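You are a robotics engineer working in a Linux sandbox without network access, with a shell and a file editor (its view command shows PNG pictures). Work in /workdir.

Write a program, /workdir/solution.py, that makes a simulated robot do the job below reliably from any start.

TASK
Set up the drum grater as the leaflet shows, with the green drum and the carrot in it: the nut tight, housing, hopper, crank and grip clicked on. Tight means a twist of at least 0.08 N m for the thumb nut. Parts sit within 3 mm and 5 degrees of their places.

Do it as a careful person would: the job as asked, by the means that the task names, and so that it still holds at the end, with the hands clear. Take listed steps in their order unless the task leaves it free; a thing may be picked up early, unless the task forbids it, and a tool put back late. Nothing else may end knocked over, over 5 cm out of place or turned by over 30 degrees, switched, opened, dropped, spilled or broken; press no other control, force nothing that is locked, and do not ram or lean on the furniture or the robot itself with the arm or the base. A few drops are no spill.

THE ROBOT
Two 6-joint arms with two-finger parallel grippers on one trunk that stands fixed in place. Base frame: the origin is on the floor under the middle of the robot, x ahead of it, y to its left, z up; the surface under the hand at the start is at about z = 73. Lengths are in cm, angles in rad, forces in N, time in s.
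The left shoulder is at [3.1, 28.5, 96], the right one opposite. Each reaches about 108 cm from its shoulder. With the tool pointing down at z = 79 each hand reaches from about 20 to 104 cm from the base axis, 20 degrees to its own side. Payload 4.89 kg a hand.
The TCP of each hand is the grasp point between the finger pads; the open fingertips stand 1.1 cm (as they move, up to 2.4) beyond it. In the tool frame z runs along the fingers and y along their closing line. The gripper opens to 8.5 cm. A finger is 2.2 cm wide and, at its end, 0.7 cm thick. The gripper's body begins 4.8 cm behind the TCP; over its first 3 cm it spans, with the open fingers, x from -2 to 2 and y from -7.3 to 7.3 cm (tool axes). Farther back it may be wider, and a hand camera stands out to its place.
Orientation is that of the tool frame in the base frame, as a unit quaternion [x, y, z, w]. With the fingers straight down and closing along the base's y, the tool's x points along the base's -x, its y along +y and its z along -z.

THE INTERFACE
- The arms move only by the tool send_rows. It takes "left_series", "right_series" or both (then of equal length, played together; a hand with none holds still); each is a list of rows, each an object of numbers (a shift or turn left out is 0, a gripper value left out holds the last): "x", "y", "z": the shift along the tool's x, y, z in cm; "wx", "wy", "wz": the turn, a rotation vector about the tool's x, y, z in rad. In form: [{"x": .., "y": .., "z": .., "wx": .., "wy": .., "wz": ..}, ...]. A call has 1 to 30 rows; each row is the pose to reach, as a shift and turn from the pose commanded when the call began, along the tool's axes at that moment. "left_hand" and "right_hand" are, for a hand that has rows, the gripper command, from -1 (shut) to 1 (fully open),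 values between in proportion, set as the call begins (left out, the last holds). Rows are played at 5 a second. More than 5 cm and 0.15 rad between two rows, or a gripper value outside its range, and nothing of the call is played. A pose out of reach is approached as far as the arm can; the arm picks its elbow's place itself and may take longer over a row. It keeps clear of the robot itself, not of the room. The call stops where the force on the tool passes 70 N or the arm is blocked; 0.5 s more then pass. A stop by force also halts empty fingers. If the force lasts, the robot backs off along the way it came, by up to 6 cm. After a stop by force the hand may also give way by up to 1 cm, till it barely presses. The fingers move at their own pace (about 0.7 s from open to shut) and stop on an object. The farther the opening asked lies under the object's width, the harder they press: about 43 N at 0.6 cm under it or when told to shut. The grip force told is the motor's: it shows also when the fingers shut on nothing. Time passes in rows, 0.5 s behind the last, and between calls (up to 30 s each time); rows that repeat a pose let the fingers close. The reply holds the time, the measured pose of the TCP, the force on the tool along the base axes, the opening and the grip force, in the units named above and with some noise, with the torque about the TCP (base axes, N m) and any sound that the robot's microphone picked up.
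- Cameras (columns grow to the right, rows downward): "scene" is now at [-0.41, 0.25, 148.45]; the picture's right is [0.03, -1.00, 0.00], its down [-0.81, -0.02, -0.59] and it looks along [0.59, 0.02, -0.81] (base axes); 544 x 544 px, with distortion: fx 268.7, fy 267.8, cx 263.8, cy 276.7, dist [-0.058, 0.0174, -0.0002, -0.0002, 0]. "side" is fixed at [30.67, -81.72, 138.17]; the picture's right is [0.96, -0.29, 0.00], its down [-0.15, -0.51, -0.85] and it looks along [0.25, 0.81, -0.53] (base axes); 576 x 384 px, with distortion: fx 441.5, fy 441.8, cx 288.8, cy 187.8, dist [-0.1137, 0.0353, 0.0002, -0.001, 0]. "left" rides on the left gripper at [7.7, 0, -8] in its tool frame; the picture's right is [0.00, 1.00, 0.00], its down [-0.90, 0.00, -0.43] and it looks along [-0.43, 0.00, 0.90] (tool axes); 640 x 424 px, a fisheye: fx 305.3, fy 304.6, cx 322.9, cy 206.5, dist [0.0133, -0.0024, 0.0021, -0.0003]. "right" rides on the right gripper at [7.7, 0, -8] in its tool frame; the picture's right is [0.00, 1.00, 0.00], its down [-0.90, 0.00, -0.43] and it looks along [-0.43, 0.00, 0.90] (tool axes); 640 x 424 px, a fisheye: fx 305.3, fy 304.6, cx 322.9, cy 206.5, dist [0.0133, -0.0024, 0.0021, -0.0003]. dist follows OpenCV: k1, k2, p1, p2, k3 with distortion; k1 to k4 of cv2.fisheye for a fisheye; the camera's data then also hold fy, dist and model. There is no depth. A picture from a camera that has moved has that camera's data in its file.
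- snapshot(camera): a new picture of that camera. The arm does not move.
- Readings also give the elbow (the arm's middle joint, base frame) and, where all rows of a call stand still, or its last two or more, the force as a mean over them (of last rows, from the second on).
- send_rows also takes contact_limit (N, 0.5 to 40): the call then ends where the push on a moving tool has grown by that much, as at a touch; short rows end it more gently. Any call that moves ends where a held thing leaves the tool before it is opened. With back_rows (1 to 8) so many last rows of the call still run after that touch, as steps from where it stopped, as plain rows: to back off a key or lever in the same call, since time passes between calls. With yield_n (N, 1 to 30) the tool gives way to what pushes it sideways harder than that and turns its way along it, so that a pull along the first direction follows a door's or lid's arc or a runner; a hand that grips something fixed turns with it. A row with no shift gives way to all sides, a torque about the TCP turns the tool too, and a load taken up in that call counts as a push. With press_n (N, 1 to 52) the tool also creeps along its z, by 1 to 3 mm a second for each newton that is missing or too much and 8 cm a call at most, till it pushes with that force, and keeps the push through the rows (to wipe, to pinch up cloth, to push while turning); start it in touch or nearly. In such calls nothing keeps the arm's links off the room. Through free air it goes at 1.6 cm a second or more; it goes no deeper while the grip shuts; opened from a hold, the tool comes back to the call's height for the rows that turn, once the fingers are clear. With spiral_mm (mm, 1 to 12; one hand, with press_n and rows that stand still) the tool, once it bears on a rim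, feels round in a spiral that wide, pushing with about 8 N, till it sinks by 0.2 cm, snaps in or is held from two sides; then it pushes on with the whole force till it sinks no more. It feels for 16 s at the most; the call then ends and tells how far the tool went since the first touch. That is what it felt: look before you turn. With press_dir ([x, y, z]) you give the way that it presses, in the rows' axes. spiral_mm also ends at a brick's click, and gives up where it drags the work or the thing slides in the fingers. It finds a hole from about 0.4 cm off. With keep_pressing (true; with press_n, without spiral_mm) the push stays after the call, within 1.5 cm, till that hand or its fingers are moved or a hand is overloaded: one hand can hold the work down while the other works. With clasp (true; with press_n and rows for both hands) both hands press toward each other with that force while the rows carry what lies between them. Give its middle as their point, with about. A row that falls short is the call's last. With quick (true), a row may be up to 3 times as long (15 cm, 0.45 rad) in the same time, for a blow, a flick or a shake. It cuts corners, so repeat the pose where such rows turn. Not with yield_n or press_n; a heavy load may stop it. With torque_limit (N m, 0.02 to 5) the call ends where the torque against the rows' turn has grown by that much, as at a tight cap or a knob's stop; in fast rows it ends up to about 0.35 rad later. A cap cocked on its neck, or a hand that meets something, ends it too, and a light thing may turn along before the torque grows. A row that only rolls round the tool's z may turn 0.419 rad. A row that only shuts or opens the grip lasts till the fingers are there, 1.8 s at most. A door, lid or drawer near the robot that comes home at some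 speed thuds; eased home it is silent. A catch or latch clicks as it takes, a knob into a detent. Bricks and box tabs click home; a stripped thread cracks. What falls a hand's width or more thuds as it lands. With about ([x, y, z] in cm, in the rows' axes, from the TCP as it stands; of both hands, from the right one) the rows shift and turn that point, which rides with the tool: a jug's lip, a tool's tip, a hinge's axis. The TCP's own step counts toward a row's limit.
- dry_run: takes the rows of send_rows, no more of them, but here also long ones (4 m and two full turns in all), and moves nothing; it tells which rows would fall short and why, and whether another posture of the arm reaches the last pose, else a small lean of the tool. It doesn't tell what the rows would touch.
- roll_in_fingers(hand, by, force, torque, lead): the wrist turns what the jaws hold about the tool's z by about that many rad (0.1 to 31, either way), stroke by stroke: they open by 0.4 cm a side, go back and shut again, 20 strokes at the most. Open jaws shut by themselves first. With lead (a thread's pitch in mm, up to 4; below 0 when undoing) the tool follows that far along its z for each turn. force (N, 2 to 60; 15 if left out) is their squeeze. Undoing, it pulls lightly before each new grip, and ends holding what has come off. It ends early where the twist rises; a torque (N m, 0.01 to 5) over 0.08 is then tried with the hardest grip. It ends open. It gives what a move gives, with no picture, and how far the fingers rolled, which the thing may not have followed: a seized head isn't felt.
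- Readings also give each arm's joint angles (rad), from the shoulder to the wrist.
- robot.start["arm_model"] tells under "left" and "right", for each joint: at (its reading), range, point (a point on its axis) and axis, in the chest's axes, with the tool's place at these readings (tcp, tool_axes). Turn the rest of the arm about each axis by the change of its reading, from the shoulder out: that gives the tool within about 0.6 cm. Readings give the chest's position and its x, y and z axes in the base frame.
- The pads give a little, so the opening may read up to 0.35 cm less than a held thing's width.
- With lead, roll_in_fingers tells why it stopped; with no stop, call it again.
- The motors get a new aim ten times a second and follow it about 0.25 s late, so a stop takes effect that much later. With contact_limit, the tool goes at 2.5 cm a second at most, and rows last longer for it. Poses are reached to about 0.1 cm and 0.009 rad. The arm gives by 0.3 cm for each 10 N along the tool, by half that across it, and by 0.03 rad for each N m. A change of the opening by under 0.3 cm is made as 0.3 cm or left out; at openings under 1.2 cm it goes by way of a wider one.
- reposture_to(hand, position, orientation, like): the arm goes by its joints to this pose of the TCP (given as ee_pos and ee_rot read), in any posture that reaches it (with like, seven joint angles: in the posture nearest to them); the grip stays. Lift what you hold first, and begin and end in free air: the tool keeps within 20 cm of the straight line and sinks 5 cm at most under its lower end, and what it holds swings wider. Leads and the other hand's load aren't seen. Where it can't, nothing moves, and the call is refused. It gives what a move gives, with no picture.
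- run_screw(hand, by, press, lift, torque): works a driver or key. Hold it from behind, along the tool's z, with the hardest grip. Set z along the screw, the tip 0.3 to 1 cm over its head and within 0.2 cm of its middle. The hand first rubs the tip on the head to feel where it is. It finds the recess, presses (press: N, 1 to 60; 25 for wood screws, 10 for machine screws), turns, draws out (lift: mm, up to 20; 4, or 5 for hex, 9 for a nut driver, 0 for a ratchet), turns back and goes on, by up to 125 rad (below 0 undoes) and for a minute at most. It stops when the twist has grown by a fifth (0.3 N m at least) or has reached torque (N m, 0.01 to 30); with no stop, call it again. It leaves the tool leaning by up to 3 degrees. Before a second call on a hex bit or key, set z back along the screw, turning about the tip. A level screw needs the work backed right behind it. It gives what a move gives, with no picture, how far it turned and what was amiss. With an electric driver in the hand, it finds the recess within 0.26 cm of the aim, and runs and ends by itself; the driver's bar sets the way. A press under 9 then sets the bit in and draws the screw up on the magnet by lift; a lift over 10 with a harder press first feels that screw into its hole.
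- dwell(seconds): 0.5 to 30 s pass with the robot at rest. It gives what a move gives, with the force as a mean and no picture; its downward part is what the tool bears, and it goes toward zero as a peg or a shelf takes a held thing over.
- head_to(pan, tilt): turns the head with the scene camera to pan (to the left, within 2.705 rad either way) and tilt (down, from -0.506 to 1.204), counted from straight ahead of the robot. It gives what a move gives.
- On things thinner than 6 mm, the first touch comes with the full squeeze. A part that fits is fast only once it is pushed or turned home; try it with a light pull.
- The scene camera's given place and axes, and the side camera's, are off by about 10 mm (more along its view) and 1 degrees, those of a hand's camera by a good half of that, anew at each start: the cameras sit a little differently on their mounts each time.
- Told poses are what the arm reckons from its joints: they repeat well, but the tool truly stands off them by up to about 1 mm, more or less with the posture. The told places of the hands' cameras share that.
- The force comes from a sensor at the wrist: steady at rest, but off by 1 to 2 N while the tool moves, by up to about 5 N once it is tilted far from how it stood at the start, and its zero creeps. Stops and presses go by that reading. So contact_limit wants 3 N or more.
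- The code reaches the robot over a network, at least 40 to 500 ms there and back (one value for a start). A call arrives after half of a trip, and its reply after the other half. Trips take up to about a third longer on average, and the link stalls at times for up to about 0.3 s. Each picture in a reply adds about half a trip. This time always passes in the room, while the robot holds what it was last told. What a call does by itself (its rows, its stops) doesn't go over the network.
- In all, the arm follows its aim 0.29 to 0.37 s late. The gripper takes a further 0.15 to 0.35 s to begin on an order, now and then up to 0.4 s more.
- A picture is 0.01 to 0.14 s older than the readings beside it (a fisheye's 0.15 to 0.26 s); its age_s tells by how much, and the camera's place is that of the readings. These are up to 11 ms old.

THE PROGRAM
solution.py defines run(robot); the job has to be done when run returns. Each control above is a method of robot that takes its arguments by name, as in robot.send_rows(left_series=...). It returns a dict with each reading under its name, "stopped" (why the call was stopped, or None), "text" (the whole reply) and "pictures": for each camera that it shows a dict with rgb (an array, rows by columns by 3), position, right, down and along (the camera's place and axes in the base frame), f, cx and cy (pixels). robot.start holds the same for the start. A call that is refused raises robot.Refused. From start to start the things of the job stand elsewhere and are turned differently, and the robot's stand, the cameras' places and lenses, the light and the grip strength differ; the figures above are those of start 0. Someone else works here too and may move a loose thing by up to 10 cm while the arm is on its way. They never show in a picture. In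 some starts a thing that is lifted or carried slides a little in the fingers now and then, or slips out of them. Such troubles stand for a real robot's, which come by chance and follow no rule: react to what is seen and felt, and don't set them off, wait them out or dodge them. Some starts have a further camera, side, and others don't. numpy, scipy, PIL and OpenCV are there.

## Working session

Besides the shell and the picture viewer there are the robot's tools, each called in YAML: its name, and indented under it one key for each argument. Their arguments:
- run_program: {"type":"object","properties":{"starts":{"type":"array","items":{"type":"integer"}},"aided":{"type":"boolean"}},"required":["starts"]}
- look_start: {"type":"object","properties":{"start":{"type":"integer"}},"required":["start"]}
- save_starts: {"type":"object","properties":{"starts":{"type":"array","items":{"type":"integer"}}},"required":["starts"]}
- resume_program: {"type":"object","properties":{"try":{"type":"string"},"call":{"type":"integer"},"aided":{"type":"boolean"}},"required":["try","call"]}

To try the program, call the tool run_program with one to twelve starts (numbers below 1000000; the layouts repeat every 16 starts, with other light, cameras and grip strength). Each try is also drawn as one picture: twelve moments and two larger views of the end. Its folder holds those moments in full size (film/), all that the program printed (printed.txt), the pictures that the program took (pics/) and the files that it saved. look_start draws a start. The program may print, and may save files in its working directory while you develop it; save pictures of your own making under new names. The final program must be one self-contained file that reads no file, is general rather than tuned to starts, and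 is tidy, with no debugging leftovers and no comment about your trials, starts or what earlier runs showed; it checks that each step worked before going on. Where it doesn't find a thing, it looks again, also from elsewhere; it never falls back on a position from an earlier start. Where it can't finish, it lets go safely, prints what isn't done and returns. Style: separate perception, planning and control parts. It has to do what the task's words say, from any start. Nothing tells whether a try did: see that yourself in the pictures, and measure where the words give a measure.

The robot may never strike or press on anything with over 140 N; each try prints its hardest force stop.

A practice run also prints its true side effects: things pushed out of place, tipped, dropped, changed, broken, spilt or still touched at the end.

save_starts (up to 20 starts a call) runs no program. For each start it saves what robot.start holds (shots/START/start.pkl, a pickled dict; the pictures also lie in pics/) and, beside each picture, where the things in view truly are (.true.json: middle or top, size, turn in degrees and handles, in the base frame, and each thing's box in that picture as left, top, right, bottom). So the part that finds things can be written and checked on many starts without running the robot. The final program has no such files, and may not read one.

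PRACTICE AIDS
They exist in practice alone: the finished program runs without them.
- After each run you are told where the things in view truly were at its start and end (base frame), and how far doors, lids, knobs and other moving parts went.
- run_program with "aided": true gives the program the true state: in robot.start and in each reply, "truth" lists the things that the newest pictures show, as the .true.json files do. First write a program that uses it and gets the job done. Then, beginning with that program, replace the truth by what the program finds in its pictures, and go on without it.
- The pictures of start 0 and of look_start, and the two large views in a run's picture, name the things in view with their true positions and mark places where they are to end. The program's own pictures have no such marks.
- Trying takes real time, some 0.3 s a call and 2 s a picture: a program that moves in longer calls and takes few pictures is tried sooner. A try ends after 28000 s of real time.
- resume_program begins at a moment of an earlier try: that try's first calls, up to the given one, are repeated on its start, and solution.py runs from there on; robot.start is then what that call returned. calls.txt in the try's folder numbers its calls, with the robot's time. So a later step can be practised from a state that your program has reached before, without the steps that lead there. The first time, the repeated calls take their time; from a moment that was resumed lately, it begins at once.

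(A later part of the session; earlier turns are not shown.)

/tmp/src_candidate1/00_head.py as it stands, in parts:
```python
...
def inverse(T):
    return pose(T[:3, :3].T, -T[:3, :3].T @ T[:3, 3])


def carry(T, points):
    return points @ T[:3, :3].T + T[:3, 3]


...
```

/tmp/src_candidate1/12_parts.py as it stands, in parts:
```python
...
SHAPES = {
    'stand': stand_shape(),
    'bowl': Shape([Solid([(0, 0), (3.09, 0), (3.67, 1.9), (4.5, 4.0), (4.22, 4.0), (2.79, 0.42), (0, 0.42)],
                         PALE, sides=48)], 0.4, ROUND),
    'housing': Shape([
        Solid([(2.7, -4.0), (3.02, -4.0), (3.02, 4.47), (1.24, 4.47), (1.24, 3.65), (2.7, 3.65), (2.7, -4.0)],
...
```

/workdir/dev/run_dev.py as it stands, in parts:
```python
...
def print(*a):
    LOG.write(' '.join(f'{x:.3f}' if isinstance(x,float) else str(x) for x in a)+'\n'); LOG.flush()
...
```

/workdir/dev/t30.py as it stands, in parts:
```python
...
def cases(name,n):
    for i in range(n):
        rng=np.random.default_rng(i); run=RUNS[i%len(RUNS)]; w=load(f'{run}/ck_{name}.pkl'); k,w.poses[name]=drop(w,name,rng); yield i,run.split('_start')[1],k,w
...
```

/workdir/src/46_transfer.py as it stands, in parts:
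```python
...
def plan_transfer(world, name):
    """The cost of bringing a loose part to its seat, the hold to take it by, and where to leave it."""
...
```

```bash
cd /workdir; cat /tmp/bash_jobs.1000/717144dfb867/stdout; cat /tmp/t30b.txt; ps aux --sort=-%cpu | head -4; free -m
```

```text
crank {'route': 60}
  grip 4 start 117 rest 2 none [6.  5.3 1.8] 1.2
  grip 27 start 117 rest 0 none [11.8  6.2  1.1] 0.8
hopper {'route': 40}
  carrot 1 start 25 rest 1 none [-2.1  4.1  3. ] 0.7
  carrot 27 start 117 rest 2 none [3.2 2.5 3.4] 0.9
  carrot 32 start 45 rest 2 none [-0.4  3.7  3.3] 2.8
  carrot 36 start 49 rest 1 none [-1.4 -4.5  3. ] 3.5
carrot {'route': 36, 'none': 4}
  pusher 8 start 117 rest 1 none [-0.4 -9.5  1.5] 2.1
  pusher 24 start 36 rest 1 none [3.  8.3 1.5] 1.2
  pusher 34 start 47 rest 1 none [3.9 4.4 3.1] 1.4
  pusher 35 start 48 rest 1 none [ 9.8 -3.   1.4] 1.0
  pusher 37 start 60 rest 1 none [ 6.9 -0.3  1.4] 1.3
  pusher 39 start 25 rest 1 none [8.4 6.  1.4] 0.8
pusher {'route': 34, 'none': 6}
housing {'route': 40}
drum {'route': 40}
bowl {'route': 40}
USER       PID %CPU %MEM    VSZ   RSS TTY      STAT START   TIME COMMAND
root      8338  0.3  0.0      0     0 ?        I    03:43   1:11 [kdamond.0]
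               total        used        free      shared  buff/cache   available
Mem:            3984         408        3492          13         319        3576
Swap:              0           0           0
```

```bash
cd /workdir; export OPENBLAS_NUM_THREADS=1; kill -INT 13532; sleep 2; tail -22 /tmp/bash_jobs.1000/717144dfb867/stderr
```

```text
  File "/workdir/src/46_transfer.py", line 343, in cheapest
    checked = all([take.check(g), leave.check(g), checked])
                                  ~~~~~~~~~~~^^^
  File "/workdir/src/46_transfer.py", line 102, in check
    self.cost[g, self.space.fingers_blocked(self.tools[g], self.grasps[g].width)] = np.inf
                 ~~~~~~~~~~~~~~~~~~~~~~~~~~^^^^^^^^^^^^^^^^^^^^^^^^^^^^^^^^^^^^^
  File "/workdir/src/42_world.py", line 179, in fingers_blocked
    room = np.minimum(self.tree.query(cores, distance_upper_bound=1)[0], cores[..., 2] - self.world.ground(cores))
                                                                                         ~~~~~~~~~~~~~~~~~^^^^^^^
  File "/workdir/src/42_world.py", line 50, in ground
    height = self.level - BOARD_THICK * (self.off_board(points) > 0.25)
                                         ~~~~~~~~~~~~~~^^^^^^^^
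  File "/workdir/src/42_world.py", line 40, in off_board
    return (np.abs(carry(inverse(self.board), points)[..., :2] - BOARD_MIDDLE) - BOARD_HALF).max(axis=-1)
           ~~~~~~~~~~~~~~~~~~~~~~~~~~~~~~~~~~~~~~~~~~~~~~~~~~~~~~~~~~~~~~~~~~~~~~~~~~~~~~~~~~~~~^^^^^^^^^
    return umr_maximum(a, axis, None, out, keepdims, initial, where)
KeyboardInterrupt

real	9m53.069s
user	9m49.472s
sys	0m0.454s
```

```bash
cd /workdir; export OPENBLAS_NUM_THREADS=1; cat > dev/t32.py <<'EOF'
exec(open('/workdir/dev/t30.py').read().split("if __name__")[0])
_d=dijkstra; N=[0]
def dijkstra(*a,**k):
    N[0]+=1
    if N[0]>1500: raise TimeoutError
    return _d(*a,**k)
for name in sys.argv[2:]:
  out=[]
  for i,run,k,w in cases(name,int(sys.argv[1])):
    t=time.time(); N[0]=0
    try: cost,take,leave=plan_transfer(w,name)
    except TimeoutError: cost='cap'
    out.append(N[0])
    if N[0]>150: print(name,i,run,k,cost,N[0],round(time.time()-t,1),carry(inverse(w.stand)@w.poses[name],SHAPES[name].centre).round(1),flush=True)
  print(name,sorted(out),flush=True)
EOF
(timeout 500 python3 dev/t32.py 60 grip > /tmp/a.txt 2>&1 &  timeout 500 python3 dev/t32.py 30 crank nut bush pusher > /tmp/b.txt 2>&1; wait); cat /tmp/a.txt /tmp/b.txt
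```

```text
grip 0 20 2 6.227889871922587 689 16.3 [ 9.3 -0.8  1.8]
grip 3 34 2 6.238057981919501 641 14.4 [ 10.4 -12.8   1.8]
grip 5 36 2 6.263257339599983 641 13.5 [13.7 -6.4  1.7]
grip 7 40 2 6.2408724561654925 631 8.6 [13.8  1.4  1.8]
grip 8 117 2 6.612380874650914 673 11.8 [12.6 -9.5  1.8]
grip 10 42 2 6.297317695308839 663 13.1 [16.4 -3.7  1.7]
grip 11 43 0 5.7035932272028065 461 3.5 [6.4 7.2 1.1]
grip 13 45 2 6.2840995882213635 603 12.8 [  7.7 -15.3   1.7]
grip 15 47 2 6.4096673938103965 727 13.3 [19.6  4.3  1.8]
grip 17 49 2 6.220694605682912 667 15.6 [15.2  1.8  1.8]
grip 18 60 2 6.293406751917861 673 12.9 [ 9.1 -5.4  1.8]
grip 21 33 0 1.2066703272034587 155 1.3 [21.4  7.8  1. ]
grip 22 34 2 6.233163448027673 635 13.2 [19.  -6.   1.8]
grip 26 40 2 6.198614047234532 639 12.8 [  6.7 -15.2   1.8]
grip 29 42 2 6.311277806408835 661 12.2 [13.3  0.2  1.7]
grip 30 43 0 1.5598224771956424 164 1.3 [17.3  4.1  1.1]
grip 32 45 2 6.321127019712852 535 6.1 [12.6  3.8  1.7]
grip 33 46 2 6.257788564678944 621 10.5 [ 9.5 -2.5  1.8]
grip 34 47 0 4.852941548634883 711 7.8 [13.5  3.6  1.1]
grip 35 48 0 7.731929565798739 569 4.0 [6.7 4.  1.1]
grip 37 60 0 3.820391243869021 275 1.6 [19.1 -2.   1.1]
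grip 39 25 2 7.906185679765281 564 7.6 [11.6  1.4  1.8]
grip 40 33 1 0.937830819804616 309 2.5 [11.7 -5.9  1.7]
grip 42 117 2 6.606526574318123 667 9.8 [ 10.2 -11.5   1.8]
grip 44 39 2 6.235585710909621 685 13.1 [10.8  0.7  1.8]
grip 45 40 2 6.2230032852655395 659 10.8 [11.8 -3.2  1.8]
grip 48 42 0 4.853743716798075 625 7.5 [11.5  6.7  1. ]
grip 49 43 0 5.4549691881445534 523 3.3 [11.3  7.3  1.1]
grip 50 44 2 6.294045530866972 673 11.8 [ 9.1 -2.2  1.7]
grip 52 46 2 6.271600651650964 615 10.4 [12.8  1.5  1.8]
grip 53 47 2 6.3955455263920165 669 13.7 [ 8.  -3.7  1.8]
grip 55 49 2 6.231583919785383 729 15.5 [ 14.  -14.8   1.8]
grip 56 60 1 3.010494289782317 321 1.7 [3.5 1.8 3.4]
grip 57 20 2 6.2489120894544214 691 12.8 [10.6  0.6  1.8]
grip 59 33 2 6.288506257550359 775 17.0 [2.9 8.3 1.7]
grip [2, 2, 2, 2, 2, 2, 2, 2, 4, 6, 10, 10, 10, 14, 18, 55, 56, 57, 64, 66, 66, 92, 94, 117, 145, 155, 164, 275, 309, 321, 461, 523, 535, 564, 569, 603, 615, 621, 625, 631, 635, 639, 641, 641, 659, 661, 663, 667, 667, 669, 673, 673, 673, 685, 689, 691, 711, 727, 729, 775]
crank 11 43 0 7.414998343231882 229 2.4 [5.4 6.9 1.3]
crank [3, 3, 3, 7, 9, 9, 10, 12, 15, 15, 15, 15, 16, 17, 21, 21, 21, 36, 47, 60, 64, 71, 84, 92, 117, 121, 129, 134, 149, 229]
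nut 0 20 2 4.924592570729049 493 5.8 [ 7.8 -0.6  1.5]
nut 1 25 1 13.039692946044049 294 8.4 [9.3 4.1 0.9]
nut 2 33 2 inf 244 2.3 [13.1 -2.6  1.4]
nut 6 39 1 7.342554565067796 151 3.1 [23.8  8.9  0.9]
nut 7 40 2 3.681923087454629 170 2.3 [12.4  1.5  1.4]
nut 8 117 2 4.611940346850063 203 1.9 [11.1 -9.5  1.4]
nut 19 20 1 8.853171326209381 161 3.8 [8.9 5.  0.9]
nut 23 117 2 4.766156236133781 191 2.8 [20.  -6.   1.4]
nut 25 39 1 8.740558302294103 173 2.9 [13.7 -0.   0.9]
nut [42, 48, 62, 64, 69, 69, 73, 73, 77, 77, 79, 79, 85, 90, 98, 105, 106, 115, 127, 131, 135, 151, 161, 170, 173, 191, 203, 244, 294, 493]
bush 0 20 2 4.73735702328664 249 2.7 [ 7.7 -0.6  1.6]
bush 2 33 0 1.701560287267247 271 3.6 [5.2 9.  0.7]
bush 3 34 2 2.6991982863274733 213 1.7 [  8.8 -12.8   1.5]
bush 5 36 2 2.4053899218039545 276 2.4 [12.2 -6.6  1.6]
bush 7 40 2 2.3952986498060325 264 1.7 [12.3  1.5  1.6]
bush 8 117 2 2.4944568082467873 185 1.9 [11.  -9.5  1.6]
bush 10 42 2 2.3768213108929777 269 2.1 [14.8 -3.6  1.5]
bush 11 43 0 1.8824411467848912 275 2.2 [13.6 -1.5  0.7]
bush 13 45 2 2.4190966148476054 244 1.7 [  6.1 -15.4   1.6]
bush 14 46 0 1.596395147133516 261 2.8 [18.8 -4.9  0.8]
bush 15 47 2 2.415641496652473 225 1.9 [18.1  3.9  1.6]
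bush 17 49 2 2.5180330403242692 287 2.7 [13.6  1.7  1.6]
bush 18 60 2 2.5959567805425126 243 2.0 [ 7.6 -5.7  1.5]
bush 20 25 0 1.372508598363341 243 2.3 [13.4  2.1  0.7]
bush 21 33 0 1.6758334096796195 277 2.4 [19.9  7.5  0.7]
bush 22 34 2 2.4501472033967953 213 1.6 [17.4 -6.   1.5]
bush 23 117 2 6.775054596165548 212 1.6 [20.  -6.   1.6]
bush 26 40 2 2.425988140520167 269 2.0 [  5.1 -15.1   1.6]
bush 29 42 2 2.4485346429516244 244 1.8 [11.7  0.2  1.5]
bush [41, 41, 43, 43, 52, 61, 61, 61, 64, 75, 78, 185, 212, 213, 213, 225, 243, 243, 244, 244, 249, 261, 264, 269, 269, 271, 275, 276, 277, 287]
pusher 5 36 0 0.967692096298942 203 3.3 [-0.1 -8.7  4.1]
pusher 26 40 1 2.4910691885750307 171 1.5 [ -6.4 -15.    1.5]
pusher [38, 38, 44, 45, 50, 52, 52, 54, 57, 60, 63, 66, 73, 92, 98, 99, 107, 115, 117, 117, 119, 119, 119, 121, 124, 141, 143, 143, 171, 203]
```

```bash
cd /workdir; ls; wc -l src/*.py; cat src/90_job.py
```

```text
__pycache__
dev
pics
runs
shots
solution.py
src
start0
tab.py
    81 src/00_head.py
   146 src/10_solid.py
   136 src/12_parts.py
   172 src/20_view.py
   221 src/24_fit.py
    73 src/40_kin.py
   306 src/42_world.py
   100 src/44_grasp.py
   359 src/46_transfer.py
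   158 src/50_find.py
   192 src/60_control.py
   331 src/70_survey.py
   558 src/80_work.py
    81 src/90_job.py
  2914 total


# ---------------------------------------------------------------- job

ATTEMPTS = 14


class Job:
    """Works through the leaflet."""

    def __init__(self, robot, world=None):
        self.world = world or World(robot.start)
        self.body = Body(robot, self.world)
        self.scout = Scout(self.body)
        self.handler = Handler(self.body, self.scout)
        self.fitter = Fitter(self.body, self.scout, self.handler)

    def prepare(self):
        self.scout.find_stand()
        self.scout.survey()
        self.scout.take_stock()

    def step(self, name):
        """Does one of the leaflet's steps, and sees that it leaves the housing clicked on."""
        setbacks = []
        while len(setbacks) < ATTEMPTS:
            try:
                if setbacks:
                    self.recover(name, afresh=setbacks.count(setbacks[-1]) % 2 == 0)
                if name not in self.world.fitted:
                    self.secure_housing()
                    self.fitter.fit(name)
                return self.secure_housing()
            except Setback as setback:
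                setbacks.append(str(setback))
                print(f'{name}: {setback}')
        raise Setback(f'the {name} could not be fitted')

    def secure_housing(self):
        if self.body.popped and 'housing' in self.world.fitted and not any(self.world.held.values()):
            self.fitter.refit_housing()

    def recover(self, name, afresh):
        """Sorts out what became of a part after a setback. To begin afresh, it is set down and the stand is looked at."""
        handler, hand = self.handler, self.world.holder(name)
        handler.release_drum()
        if hand and (not handler.look_over(hand) or afresh) and self.world.held[hand]:
            handler.put_aside(hand)
        if afresh:
            self.scout.check_stand()

    def finish(self):
        """Lets go of everything safely and takes the hands clear."""
        handler = self.handler
        for action in [functools.partial(self.empty, hand) for hand in HANDS] + [handler.release_drum] + [
                functools.partial(self.body.park, hand) for hand in HANDS]:
            try:
                action()
            except Setback as setback:
                print(f'while clearing away: {setback}')

    def empty(self, hand):
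        if self.world.held[hand] and not self.handler.has_lost(hand):
            try:
                self.handler.put_aside(hand)
            except Setback:
                self.handler.lower(hand)
        self.world.held[hand] = None


def run(robot):
    job = Job(robot)
    try:
        job.prepare()
        for name in SEATS:
            job.step(name)
    except Setback as setback:
        print(f'Stopped: {setback}.')
    job.finish()
    missing = [name for name in SEATS if name not in job.world.fitted]
    print('Not done: ' + ', '.join(missing) + '.' if missing else 'The grater is set up.')
```

```bash
cd /workdir; cat src/80_work.py
```

```text
class Handler:
    """Takes loose parts up and sets them down."""

    def __init__(self, body, scout):
        self.body, self.scout, self.world = body, scout, body.world
        self.grasps = {}

    def grip(self, name, hold, tool):
        """Goes in from where the hand stands back, shuts the fingers and checks that they stop at the part's width.

        On a part that sits in its seat the hand gives way as they shut, so that it leaves the stand unloaded."""
        body, hand = self.body, hold.hand
        body.line(hand, tool @ shift(0, 0, 1 - BACK_OFF))
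        blocked = body.line(hand, tool, 0.5, contact_limit=8) or apart(body.tool(hand), tool)[0] > 0.4
        if not blocked and SEATS[name].begun(self.world, hold.part):
            body.rest(hand, 10, opening=0, yield_n=2)
        elif not blocked:
            body.rest(hand, 2, opening=0)
        if blocked or abs(self.world.gaps[hand] - hold.grasp.width) > 0.45:
            self.world.balked.append((hand, tool))
            self.open_and_back_off(hand, hold.opening)
            raise Setback(f'the fingers missed the {name}')

    def take(self, name, hold, T):
        """Takes hold of a part at a pose. The pads centre it between them and set it square to them."""
        world, hand = self.world, hold.hand
        self.grip(name, hold, hold.moved_with(name, T))
        planned = inverse(hold.grasp.tool)
        off = nearest_twin(name, inverse(self.body.tool(hand)) @ T, planned) @ hold.grasp.tool
        self.scout.gripped[hand] = shift(off[0, 3], 0, off[2, 3]) @ turn(Y * rotation_vector(off)[1]) @ planned
        self.grasps[hand], self.scout.usual_fit[hand] = hold.grasp, 0.65
        world.poses.pop(name, None)
        world.held = {hand: (name, self.scout.gripped[hand]), other(hand): None}

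    def pick(self, name, hold, views):
        body, world, hand = self.body, self.world, hold.hand
        body.park(other(hand))
        body.travel(hand, hold.tool @ shift(0, 0, -BACK_OFF), hold.opening)
        self.scout.confirm(name, views + [body.picture(hand)])
        self.take(name, hold, world.poses[name])
        taken_at = body.tool(hand)
        if body.line(hand, shift(-4 * hold.way) @ taken_at, 0.5, contact_limit=7):
            if not self.has_lost(hand):
                body.line(hand, taken_at, 0.3, contact_limit=5)
                self.let_go(hand, hold.opening)
            raise Setback(f'the {name} could not be lifted')
        self.check_hold(hand, [body.picture(hand)])

    def hand_over(self, giver):
        """Passes the held part to the other hand, which takes it as its seat needs it; tells whether that is possible."""
        body, world, taker = self.body, self.world, other(giver)
        name = world.held[giver][0]
        plan = taker in SEATS[name].hands and plan_handover(world, name, giver, self.present_grasp(giver))
        if not plan:
            return False
        _, show, take = plan
        self.release_drum()
        body.park(taker)
        body.travel(giver, show.tool)
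        body.travel(taker, take.tool @ shift(0, 0, -BACK_OFF), take.opening)
        self.check_hold(giver, [body.picture(giver), body.picture(taker)])
        self.take(name, take, world.where(name))
        self.open_and_back_off(giver, show.opening)
        self.check_hold(taker, [body.picture(taker), body.picture(giver)])
        return True

    def has_lost(self, hand):
        return self.world.gaps[hand] < self.grasps[hand].width - max(0.25, 0.3 * self.grasps[hand].width)

    def check_hold(self, hand, views):
        if self.has_lost(hand):
            raise Setback(f'the {self.world.held[hand][0]} has slipped out of the fingers')
        if not self.scout.follow_held(hand, views):
            raise Setback(f'the {self.world.held[hand][0]} has slid in the fingers')

    def look_over(self, hand):
        """Finds out whether and how a hand still holds its part; tells whether that is known now."""
        self.body.rest(hand, 3)
        seen = not self.has_lost(hand) and self.scout.find_held(hand)
        if self.has_lost(hand):
            self.note_loss(hand)
        elif self.world.gaps[hand] < self.grasps[hand].width - 0.25:
            self.grasps[hand] = self.present_grasp(hand)
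        return seen

    def present_grasp(self, hand):
        """The planned grasp or, if the part has slid, the one that the hand has now."""
        (name, lies), planned = self.world.held[hand], self.grasps[hand]
        if alike(name, lies, inverse(planned.tool), 0.25, 4 * DEG):
            return planned
        lies = nearest_twin(name, lies, inverse(planned.tool))
        return Grasp(inverse(lies), min(planned.width, self.world.gaps[hand] + 0.1), angle_between(lies[:3, 2], -Z) / DEG, planned.cost)

    def open_and_back_off(self, hand, opening):
        self.body.rest(hand, 2, opening)
        self.body.back_off(hand, BACK_OFF)

    def let_go(self, hand, opening):
        world = self.world
        name = world.held[hand][0]
        world.poses[name], world.held[hand] = world.where(name), None
        self.open_and_back_off(hand, opening)

    def note_loss(self, hand):
        """Opens a hand that its part has slipped from, and leaves the part to be searched for."""
        name = self.world.held[hand][0]
        self.let_go(hand, self.grasps[hand].opening(1.0))
        self.scout.lose(name)

    def tool_for(self, hand, T, like):
        """The tool's pose that puts the held part at a pose, turned as nearly as can be like another."""
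        name, lies = self.world.held[hand]
        return nearest_twin(name, T, like @ lies) @ inverse(lies)

    def set_down(self, hold):
        body, hand = self.body, hold.hand
        body.travel(hand, shift(0, 0, 4) @ hold.tool)
        if self.has_lost(hand):
            raise Setback(f'the {self.world.held[hand][0]} has slipped out of the fingers')
        self.scout.follow_held(hand, [body.picture(hand)])
        tool = self.tool_for(hand, hold.part, hold.tool)
        if not body.line(hand, shift(0, 0, 0.8) @ tool, 0.5, contact_limit=6):
            body.line(hand, shift(0, 0, -0.6) @ tool, 0.1, contact_limit=4)
        self.let_go(hand, hold.opening)

    def put_aside(self, hand):
        """Sets the held part down at a free place."""
        name = self.world.held[hand][0]
        self.body.park(other(hand))
        hold = resting_hold(Space(self.world, hand), name, self.present_grasp(hand))
        if not hold:
            raise Setback(f'there is no place to set the {name} down')
        self.set_down(hold)

    def lower(self, hand):
        """Lets the held part down where the hand is, until it touches, and lets it go."""
        self.body.line(hand, shift(0, 0, -40) @ self.body.tool(hand), 0.5, contact_limit=4)
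        self.let_go(hand, self.grasps[hand].opening(1.0))

    def plan(self, name):
        """How to take a loose part and where to leave it; the left hand lets the drum go if it is needed or in the way."""
        world, plans = self.world, []
        if carry(inverse(world.stand), world.poses[name][:3, 3])[0] < -3:
            self.release_drum()
        for T in ends_swapped(name, world.poses[name]):
            world.poses[name] = T
            plans.append((*plan_transfer(world, name), T))
        cost, take, leave, world.poses[name] = min(plans, key=lambda plan: plan[0])
        if world.steadying and cost > 9:
            self.release_drum()
            return self.plan(name)
        return take, leave

    def take_up(self, name):
        """Takes a loose part up; gives where it is to be left."""
        world = self.world
        take, leave = self.plan(name)
        planned = world.poses[name]
        views = self.scout.examine(take.hand if take else self.scout.free_hand(planned[:3, 3]), name)
        if self.scout.review(name, views) or not take or not alike(name, planned, world.poses[name], 0.4, 5 * DEG):
            take, leave = self.plan(name)
        if not take:
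            raise Setback(f'there is no way to take the {name}')
        self.pick(name, take, views)
        return leave

    def fetch(self, name):
        """Gets a part into a hand, held so that it can go to its seat."""
        world = self.world
        for _ in range(5):
            leave = None if world.holder(name) else self.take_up(name)
            hand = world.holder(name)
            if isinstance(leave, Hold):
                self.set_down(leave)
            elif leave != 'other hand' and self.seat_hold(hand) or self.hand_over(hand):
                return
            else:
                self.put_aside(hand)
        raise Setback(f'the {name} cannot be held as its seat needs it')

    def seat_hold(self, hand):
        """The hold with which a hand can bring its part to the seat, or None."""
        name = self.world.held[hand][0]
        if hand not in SEATS[name].hands:
            return None
        return seat_site(seat_space(self.world, hand, name), name, [self.present_grasp(hand)]).best()

    def retake(self, name):
        """Takes hold of a part that is partly in its seat; gives the hold."""
        world, seat = self.world, SEATS[name]
        for hand in seat.hands:
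            hold = seat_site(Space(world, hand, [name], making_way=True), name, at=world.poses[name]).best()
            if hold:
                self.body.park(other(hand))
                self.body.travel(hand, hold.tool @ shift(0, 0, -BACK_OFF), hold.opening)
                return hold
        raise Setback(f'there is no way to take the {name} in its seat')

    def release_drum(self):
        if self.world.steadying:
            self.world.steadying = False
            self.open_and_back_off('left', 7.5)

    def steady_drum(self, name):
        """Holds the drum in the housing by its flange, and pushes it home, for a part that goes on at its other end."""
        if not self.world.steadying:
            self.scout.measure_base(name, self.scout.look_at_seat('bush'))
            true_up(self.world)
            hold = steadying_hold(self.world)
            if not hold:
                raise Setback('there is no way to steady the drum')
            self.body.park('right')
            self.body.travel('left', hold.tool @ shift(0, 0, -BACK_OFF), hold.opening)
            self.grip('drum', hold, hold.tool)
            self.world.steadying = True
        self.body.lean('left', SEATS['drum'].way(self.world))


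THREAD_PITCH = 0.125
FREE_RUN = 26.0   # how far in rad a nut that has just caught can be spun on without meeting the crank
TIGHT = 0.2       # the twist in N m to which it is done up


class Screwing:
    """The strokes of a hand that holds the nut at the shaft.

    A slanting hand has to swing wide: it goes slowly to stay on its arc, and its force sensor's zero drifts on the way."""

    def __init__(self, body, hold):
        world, seat = body.world, SEATS['nut']
        self.body, self.hand, self.opening, self.slanting = body, hold.hand, hold.opening, hold.grasp.tilt > 5
        self.pace = 0.06 if self.slanting else 0.14
        self.axis, self.centre, self.nominal = seat.way(world), seat.home(world)[:3, 3], body.tool(hold.hand)
        tight = shift(self.axis * (seat.miss(world, world.where('nut'))[0] + 0.2)) @ self.nominal
        self.first, self.last = free_turn(Space(world, self.hand), tight, self.axis, self.centre, self.opening)

    @property
    def angle(self):
        middle = (self.first + self.last) / 2
        return middle + rotation_vector(self.body.tool(self.hand) @ inverse(turn(self.axis * middle) @ self.nominal)) @ self.axis

    def swing_to(self, goal, step, **options):
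        """Turns the hand to an angle, going forward with the thread; gives the reason if it was stopped."""
        begun = self.angle
        angles = np.linspace(begun, goal, 2 + int(abs(goal - begun) / step))[1:]
        depths = ((self.body.tool(self.hand) - self.nominal)[:3, 3] @ self.axis
                  + THREAD_PITCH / (2 * np.pi) * np.maximum(angles - begun, 0))
        return self.body.play(self.hand, [shift(self.axis * d) @ turn(self.axis * a, self.centre) @ self.nominal
                                          for a, d in zip(angles, depths)], **options)

    def catch(self):
        """Presses the nut on the thread while turning it; tells whether it then holds against a light pull."""
        body, hand = self.body, self.hand
        for _ in range(2):
            self.swing_to(max(self.first, self.last - 4.0), 0.14)
            misread = np.clip(-body.wrench(hand)[0] @ self.axis, 0, 3)
            self.swing_to(self.last, self.pace, **body.pressing(hand, self.axis, 5 + misread))
            if body.holds_together(self.axis):
                return True
            body.lean('left', -self.axis)
            body.touch(hand, self.axis, 1.0)
        return False

    def new_grip(self):
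        self.body.rest(self.hand, 1, self.opening)
        self.swing_to(self.first, 0.4, quick=True)
        self.body.rest(self.hand, 3, 0)
        self.body.zero(self.hand)

    def twist(self):
        """The steady twist against turning on."""
        self.body.rest(self.hand, 4)
        return -self.body.twist(self.hand, self.axis, self.centre)

    def was_tight(self, twist):
        """Opens the fingers; tells whether a tight twist goes away with that, which a drift of the sensor would not."""
        self.body.rest(self.hand, 1, self.opening)
        return twist - self.twist() > 0.7 * TIGHT

    def snug(self):
        """Turns on in small steps; tells whether the twist rose to a tight one."""
        for _ in range(8):
            self.swing_to(self.angle + 0.04, 0.02)
            twist = self.twist()
            if twist > TIGHT:
                if self.was_tight(twist):
                    return True
                self.body.zero(self.hand)
                self.body.rest(self.hand, 3, 0)
        return False

    def tighten(self, free_run, has_lost):
        """Turns the nut on, quickly while it is sure to run free; tells whether it came to take a tight twist."""
        turned = 0.0
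        while turned < 2.5 * FREE_RUN:
            if self.angle > self.last - 0.15:
                if self.slanting and turned > free_run and self.was_tight(self.twist()):
                    return True
                self.new_grip()
                if has_lost(self.hand):
                    return False
            begun = self.angle
            if turned + self.last - begun < free_run and not self.slanting:
                stopped = self.swing_to(self.last, 0.4, quick=True, torque_limit=1.5 * TIGHT)
            else:
                stopped = self.swing_to(self.last, self.pace, torque_limit=3.5 * TIGHT if self.slanting else TIGHT)
            if stopped and self.snug():
                return True
            turned += max(self.angle - begun, 0.5) + 8 * bool(stopped)
        return False


class Fitter:
    """Puts parts in their seats."""

    def __init__(self, body, scout, handler):
        self.body, self.scout, self.handler, self.world = body, scout, handler, body.world

    def short_of(self, name):
        """How far the held part still is from where it is to be let go."""
        return SEATS[name].miss(self.world, self.world.where(name))[0] - SEATS[name].drop

    def line_up(self, hand, name):
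        """Brings the held part before its seat, measuring both; gives the hold at the seat."""
        body, world, scout, handler, seat = self.body, self.world, self.scout, self.handler, SEATS[name]
        hold = handler.seat_hold(hand)
        if not hold:
            raise Setback(f'the {name} cannot reach its seat as it is held')

        def before_seat(distance):
            return shift(-seat.way(world) * (seat.lead + distance)) @ handler.tool_for(hand, seat.release(world), hold.tool)

        body.park(other(hand))
        room = Space(world, hand).clearance(world.arms[hand].solve([before_seat(STANDOFF + d) for d in (3, 2, 1)]),
                                            world.gaps[hand], world.held[hand])
        body.travel(hand, before_seat(STANDOFF + 3 - np.append(room > 0.5, True).argmax()))
        views = [body.picture(hand)]
        handler.check_hold(hand, views)
        scout.measure_base(name, views)
        body.line(hand, before_seat(STANDOFF), 1.5)
        now = [body.picture(hand)]
        if name == 'drum':
            mouth = carry(world.poses['housing'], -5.0 * X)
            now += filter(None, [scout.look('right', mouth, 22, np.arctan2(world.stand[1, 1], world.stand[0, 1]) + 0.5, 55 * DEG)])
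        handler.check_hold(hand, now)
        scout.measure_base(name, views + now)
        body.park(other(hand))
        body.line(hand, before_seat(0.3), 1.0)
        return hold

    def advance(self, hand, name, beyond):
        """Moves the held part toward a little beyond its place, until it touches."""
        seat, body = SEATS[name], self.body
        distance = self.short_of(name) + beyond
        for stretch, pace in ((distance - 2.5, 0.35), (min(distance, 2.5), 0.12)):
            if stretch > 0 and body.line(hand, shift(seat.way(self.world) * stretch) @ body.tool(hand), pace, contact_limit=5):
                return

    def wiggle(self, hand, way, radius):
        """Pushes lightly while giving way sideways, going round a small circle and rocking about the way."""
        body = self.body
        middle, across = body.eased(hand, way), axes(way, Z + 0.1 * X)[:, :2]
        centre = self.world.where(self.world.held[hand][0])[:3, 3]
        poses = [shift(radius * across @ [np.cos(a), np.sin(a)]) @ turn(way * 0.25 * radius * np.sin(2 * a), centre) @ middle
                 for a in np.linspace(0, 2 * np.pi, 10)]
        body.play(hand, poses + [middle] * 4, **body.pressing(hand, way, 6))

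    def slide_in(self, hand, name):
        """Slides the held part into its seat, feeling round where it is held up; tells whether it got there."""
        seat, way = SEATS[name], SEATS[name].way(self.world)
        slack = 0.2 if name == 'bowl' else 0.35
        beyond = 0 if seat.drop else -0.15 if name == 'drum' else 0.3
        self.advance(hand, name, beyond)
        radii = [0, 0.08, 0.15]
        while radii and self.short_of(name) > slack and not seat.drop and not self.handler.has_lost(hand):
            before, radius = self.short_of(name), radii.pop(0)
            if not radius:
                self.body.lean(hand, way, 6.5)
            elif before > seat.lead - 0.5:
                self.body.press(hand, way, 6, 3, spiral_mm=4)
                radii = []
            else:
                self.wiggle(hand, way, radius)
            if slack < self.short_of(name) < before - 0.4:
                self.advance(hand, name, beyond)
                radii = [0, 0.08, 0.15]
        return self.short_of(name) < slack + 0.25 and not self.handler.has_lost(hand)

    def push_harder(self, hand, name, most):
        """Pushes harder and harder until a part clicks; tells whether it did."""
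        body, way = self.body, SEATS[name].way(self.world)
        if name == 'crank':
            return self.clasp_crank(way, most)
        for force in np.arange(18, most + 4, 4.5):
            if not body.clicked:
                body.press(hand, way, force, 4)
        body.press(hand, way, 1.5, 4)
        return body.clicked

    def clasp_crank(self, way, most):
        """Pushes the crank against the left hand, in small steps so that the stand never takes much of the push."""
        body, pushes = self.body, [0.0]
        while not body.clicked and pushes[-1] < most and (len(pushes) < 6 or pushes[-1] > pushes[-4] + 1.5):
            pushes.append(body.clasp(way, max(0, pushes[-1]) + 5))
        push = pushes[-1]
        for _ in range(12):
            if push > 2:
                push = body.clasp(way, max(0.5, push - 7))
        return body.clicked

    def before_push(self, name):
        """Takes a hand before a part that sits in its seat, for one of pushes_on; gives the hold and the tool's pose for it."""
        body, world = self.body, self.world
        true_up(world)
        hold = push_hold(world, name)
        if not hold:
            raise Setback(f'there is no way to push the {name} home')
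        body.park(other(hold.hand))
        body.travel(hold.hand, hold.tool @ shift(0, 0, -BACK_OFF), hold.opening)
        self.scout.measure_base(name, [body.picture(hold.hand)])
        return hold, hold.moved_with(name, seated_pose(world, name))

    def brace_drum(self):
        """Changes the left hand's hold on the drum's flange for a touch on its end."""
        body, way = self.body, SEATS['drum'].way(self.world)
        body.rest('left', 2, 7.5)
        pads = carry(body.tool('left'), gripper_corners(5.0)[:16])
        overlap = ((pads - SEATS['drum'].home(self.world)[:3, 3]) @ way).max()
        body.line('left', shift(-way * (overlap + 0.4)) @ body.tool('left'), 1.0)
        body.rest('left', 3, 5.0)
        body.touch('left', way, 0.8)

    def press_home(self, name):
        """Pushes with the ends of the fingers on a part that sits in its seat; tells whether it clicked."""
        body, backed = self.body, name == 'crank'
        hold, tool = self.before_push(name)
        if backed:
            self.brace_drum()
        body.line(hold.hand, tool @ shift(0, 0, -2), 1.5)
        body.line(hold.hand, tool, 0.3, contact_limit=5)
        body.tare(hold.hand)
        clicked = body.touch(hold.hand, SEATS[name].way(self.world), 1.0) and self.push_harder(hold.hand, name, 36)
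        body.back_off(hold.hand, BACK_OFF)
        self.handler.release_drum()
        return clicked

    def squeeze_grip(self):
        """Squeezes grip and crank together in one hand, which leaves the stand unloaded; tells whether the grip clicked."""
        self.handler.release_drum()
        hold, tool = self.before_push('grip')
        self.handler.grip('grip', hold, tool)
        self.body.rest(hold.hand, 2)
        self.handler.open_and_back_off(hold.hand, hold.opening)
        return self.body.clicked

    def screw_on(self, hold, begun):
        """Screws the held nut on, which may be on the thread already; tells whether it got tight."""
        screwing = Screwing(self.body, hold)
        if not begun:
            if screwing.slanting:
                screwing.swing_to(screwing.last, 0.14)
                self.body.tare(hold.hand)
            self.advance(hold.hand, 'nut', -0.5)
            if not screwing.catch():
                self.withdraw(hold.hand, 'nut')
                raise Setback('the nut did not catch the thread')
        return screwing.tighten(0 if begun else FREE_RUN - 4, self.handler.has_lost)

    def centre_carrot(self):
        """Slides the carrot along the drum with one fingertip, until it stands in the middle of the chute."""
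        body, world = self.body, self.world
        for _ in range(3):
            astray = carrot_offset(world)[0]
            hold = abs(astray) > 0.1 and fingertip_hold(world)
            if not hold:
                return
            body.park(other(hold.hand))
            body.travel(hold.hand, shift(0, 0, 6) @ hold.tool, hold.opening)
            if not body.line(hold.hand, shift(0, 0, 0.8) @ hold.tool, 0.5, contact_limit=4):
                body.tare(hold.hand)
                if body.touch(hold.hand, -Z, 1.3) and (body.tool(hold.hand) - hold.tool)[2, 3] < 0.4:
                    body.lean(hold.hand, -Z, 3.5)
                    body.line(hold.hand, shift(-1.15 * astray * world.poses['housing'][:3, 0]) @ body.tool(hold.hand), 0.04)
            for rise, pace in ((0.6, 0.1), (6, 1.0)):
                body.line(hold.hand, shift(0, 0, rise) @ body.tool(hold.hand), pace)
            self.scout.measure_in_seat('carrot', self.scout.look_at_seat('carrot'))

    def refit_housing(self):
        """Presses the housing on again after its clip has come undone."""
        self.handler.release_drum()
        self.body.popped = self.body.undone = False
        clicked = self.press_home('hopper' if 'hopper' in self.world.fitted else 'housing')
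        if not clicked and self.scout.standing_proud('housing', self.scout.look_at_seat('housing')):
            self.body.popped = True
            raise Setback('the housing has come undone')

    def withdraw(self, hand, name):
        seat = SEATS[name]
        distance = seat.lead + STANDOFF - self.short_of(name)
        if distance > 0:
            self.body.line(hand, shift(-seat.way(self.world) * distance) @ self.body.tool(hand), 0.4, contact_limit=12)

    def take_to_seat(self, name):
        """Gets a part before its seat, or takes it where it is in there already; gives the hold and which of these it was."""
        world, handler, seat = self.world, self.handler, SEATS[name]
        if not seat.backed:
            handler.release_drum()
        if not world.holder(name) and name not in world.poses:
            self.scout.hunt(name)
        true_up(world)
        begun = not world.holder(name) and seat.begun(world, world.poses[name])
        if not begun:
            handler.fetch(name)
        if seat.backed:
            handler.steady_drum(name)
        if begun:
            hold = handler.retake(name)
            handler.take(name, hold, world.poses[name])
        else:
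            hold = self.line_up(world.holder(name), name)
        self.body.tare(hold.hand)
        return hold, begun

    def put_in(self, name):
        """Brings a part home and lets it go; tells whether it was felt or heard to become fast, if it has to."""
        world, seat = self.world, SEATS[name]
        hold, begun = self.take_to_seat(name)
        if name == 'nut':
            fast = self.screw_on(hold, begun)
        elif self.slide_in(hold.hand, name):
            fast = not seat.clicks or name != 'grip' and self.push_harder(hold.hand, name, 30)
        else:
            self.withdraw(hold.hand, name)
            raise Setback(f'the {name} did not go into its seat')
        if name == 'drum':
            world.poses[name], world.held[hold.hand], world.steadying = world.where(name), None, True
        else:
            self.handler.let_go(hold.hand, hold.opening)
        if seat.clicks or seat.drop:
            world.poses[name] = seated_pose(world, name)
        if seat.clicks and not fast:
            fast = self.squeeze_grip() if name == 'grip' else self.press_home(name)
        return fast

    def fit(self, name):
        """One attempt at one of the leaflet's steps."""
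        world, scout, seat = self.world, self.scout, SEATS[name]
        fast = self.put_in(name)
        if name == 'housing':
            self.body.popped = self.body.undone
        views = scout.look_at_seat(name)
        if not scout.seated(name, views) or not fast and (not seat.clicks or scout.standing_proud(name, views)):
            raise Setback(f'the {name} is not home')
        world.fitted.append(name)
        if name == 'carrot':
            self.centre_carrot()
```

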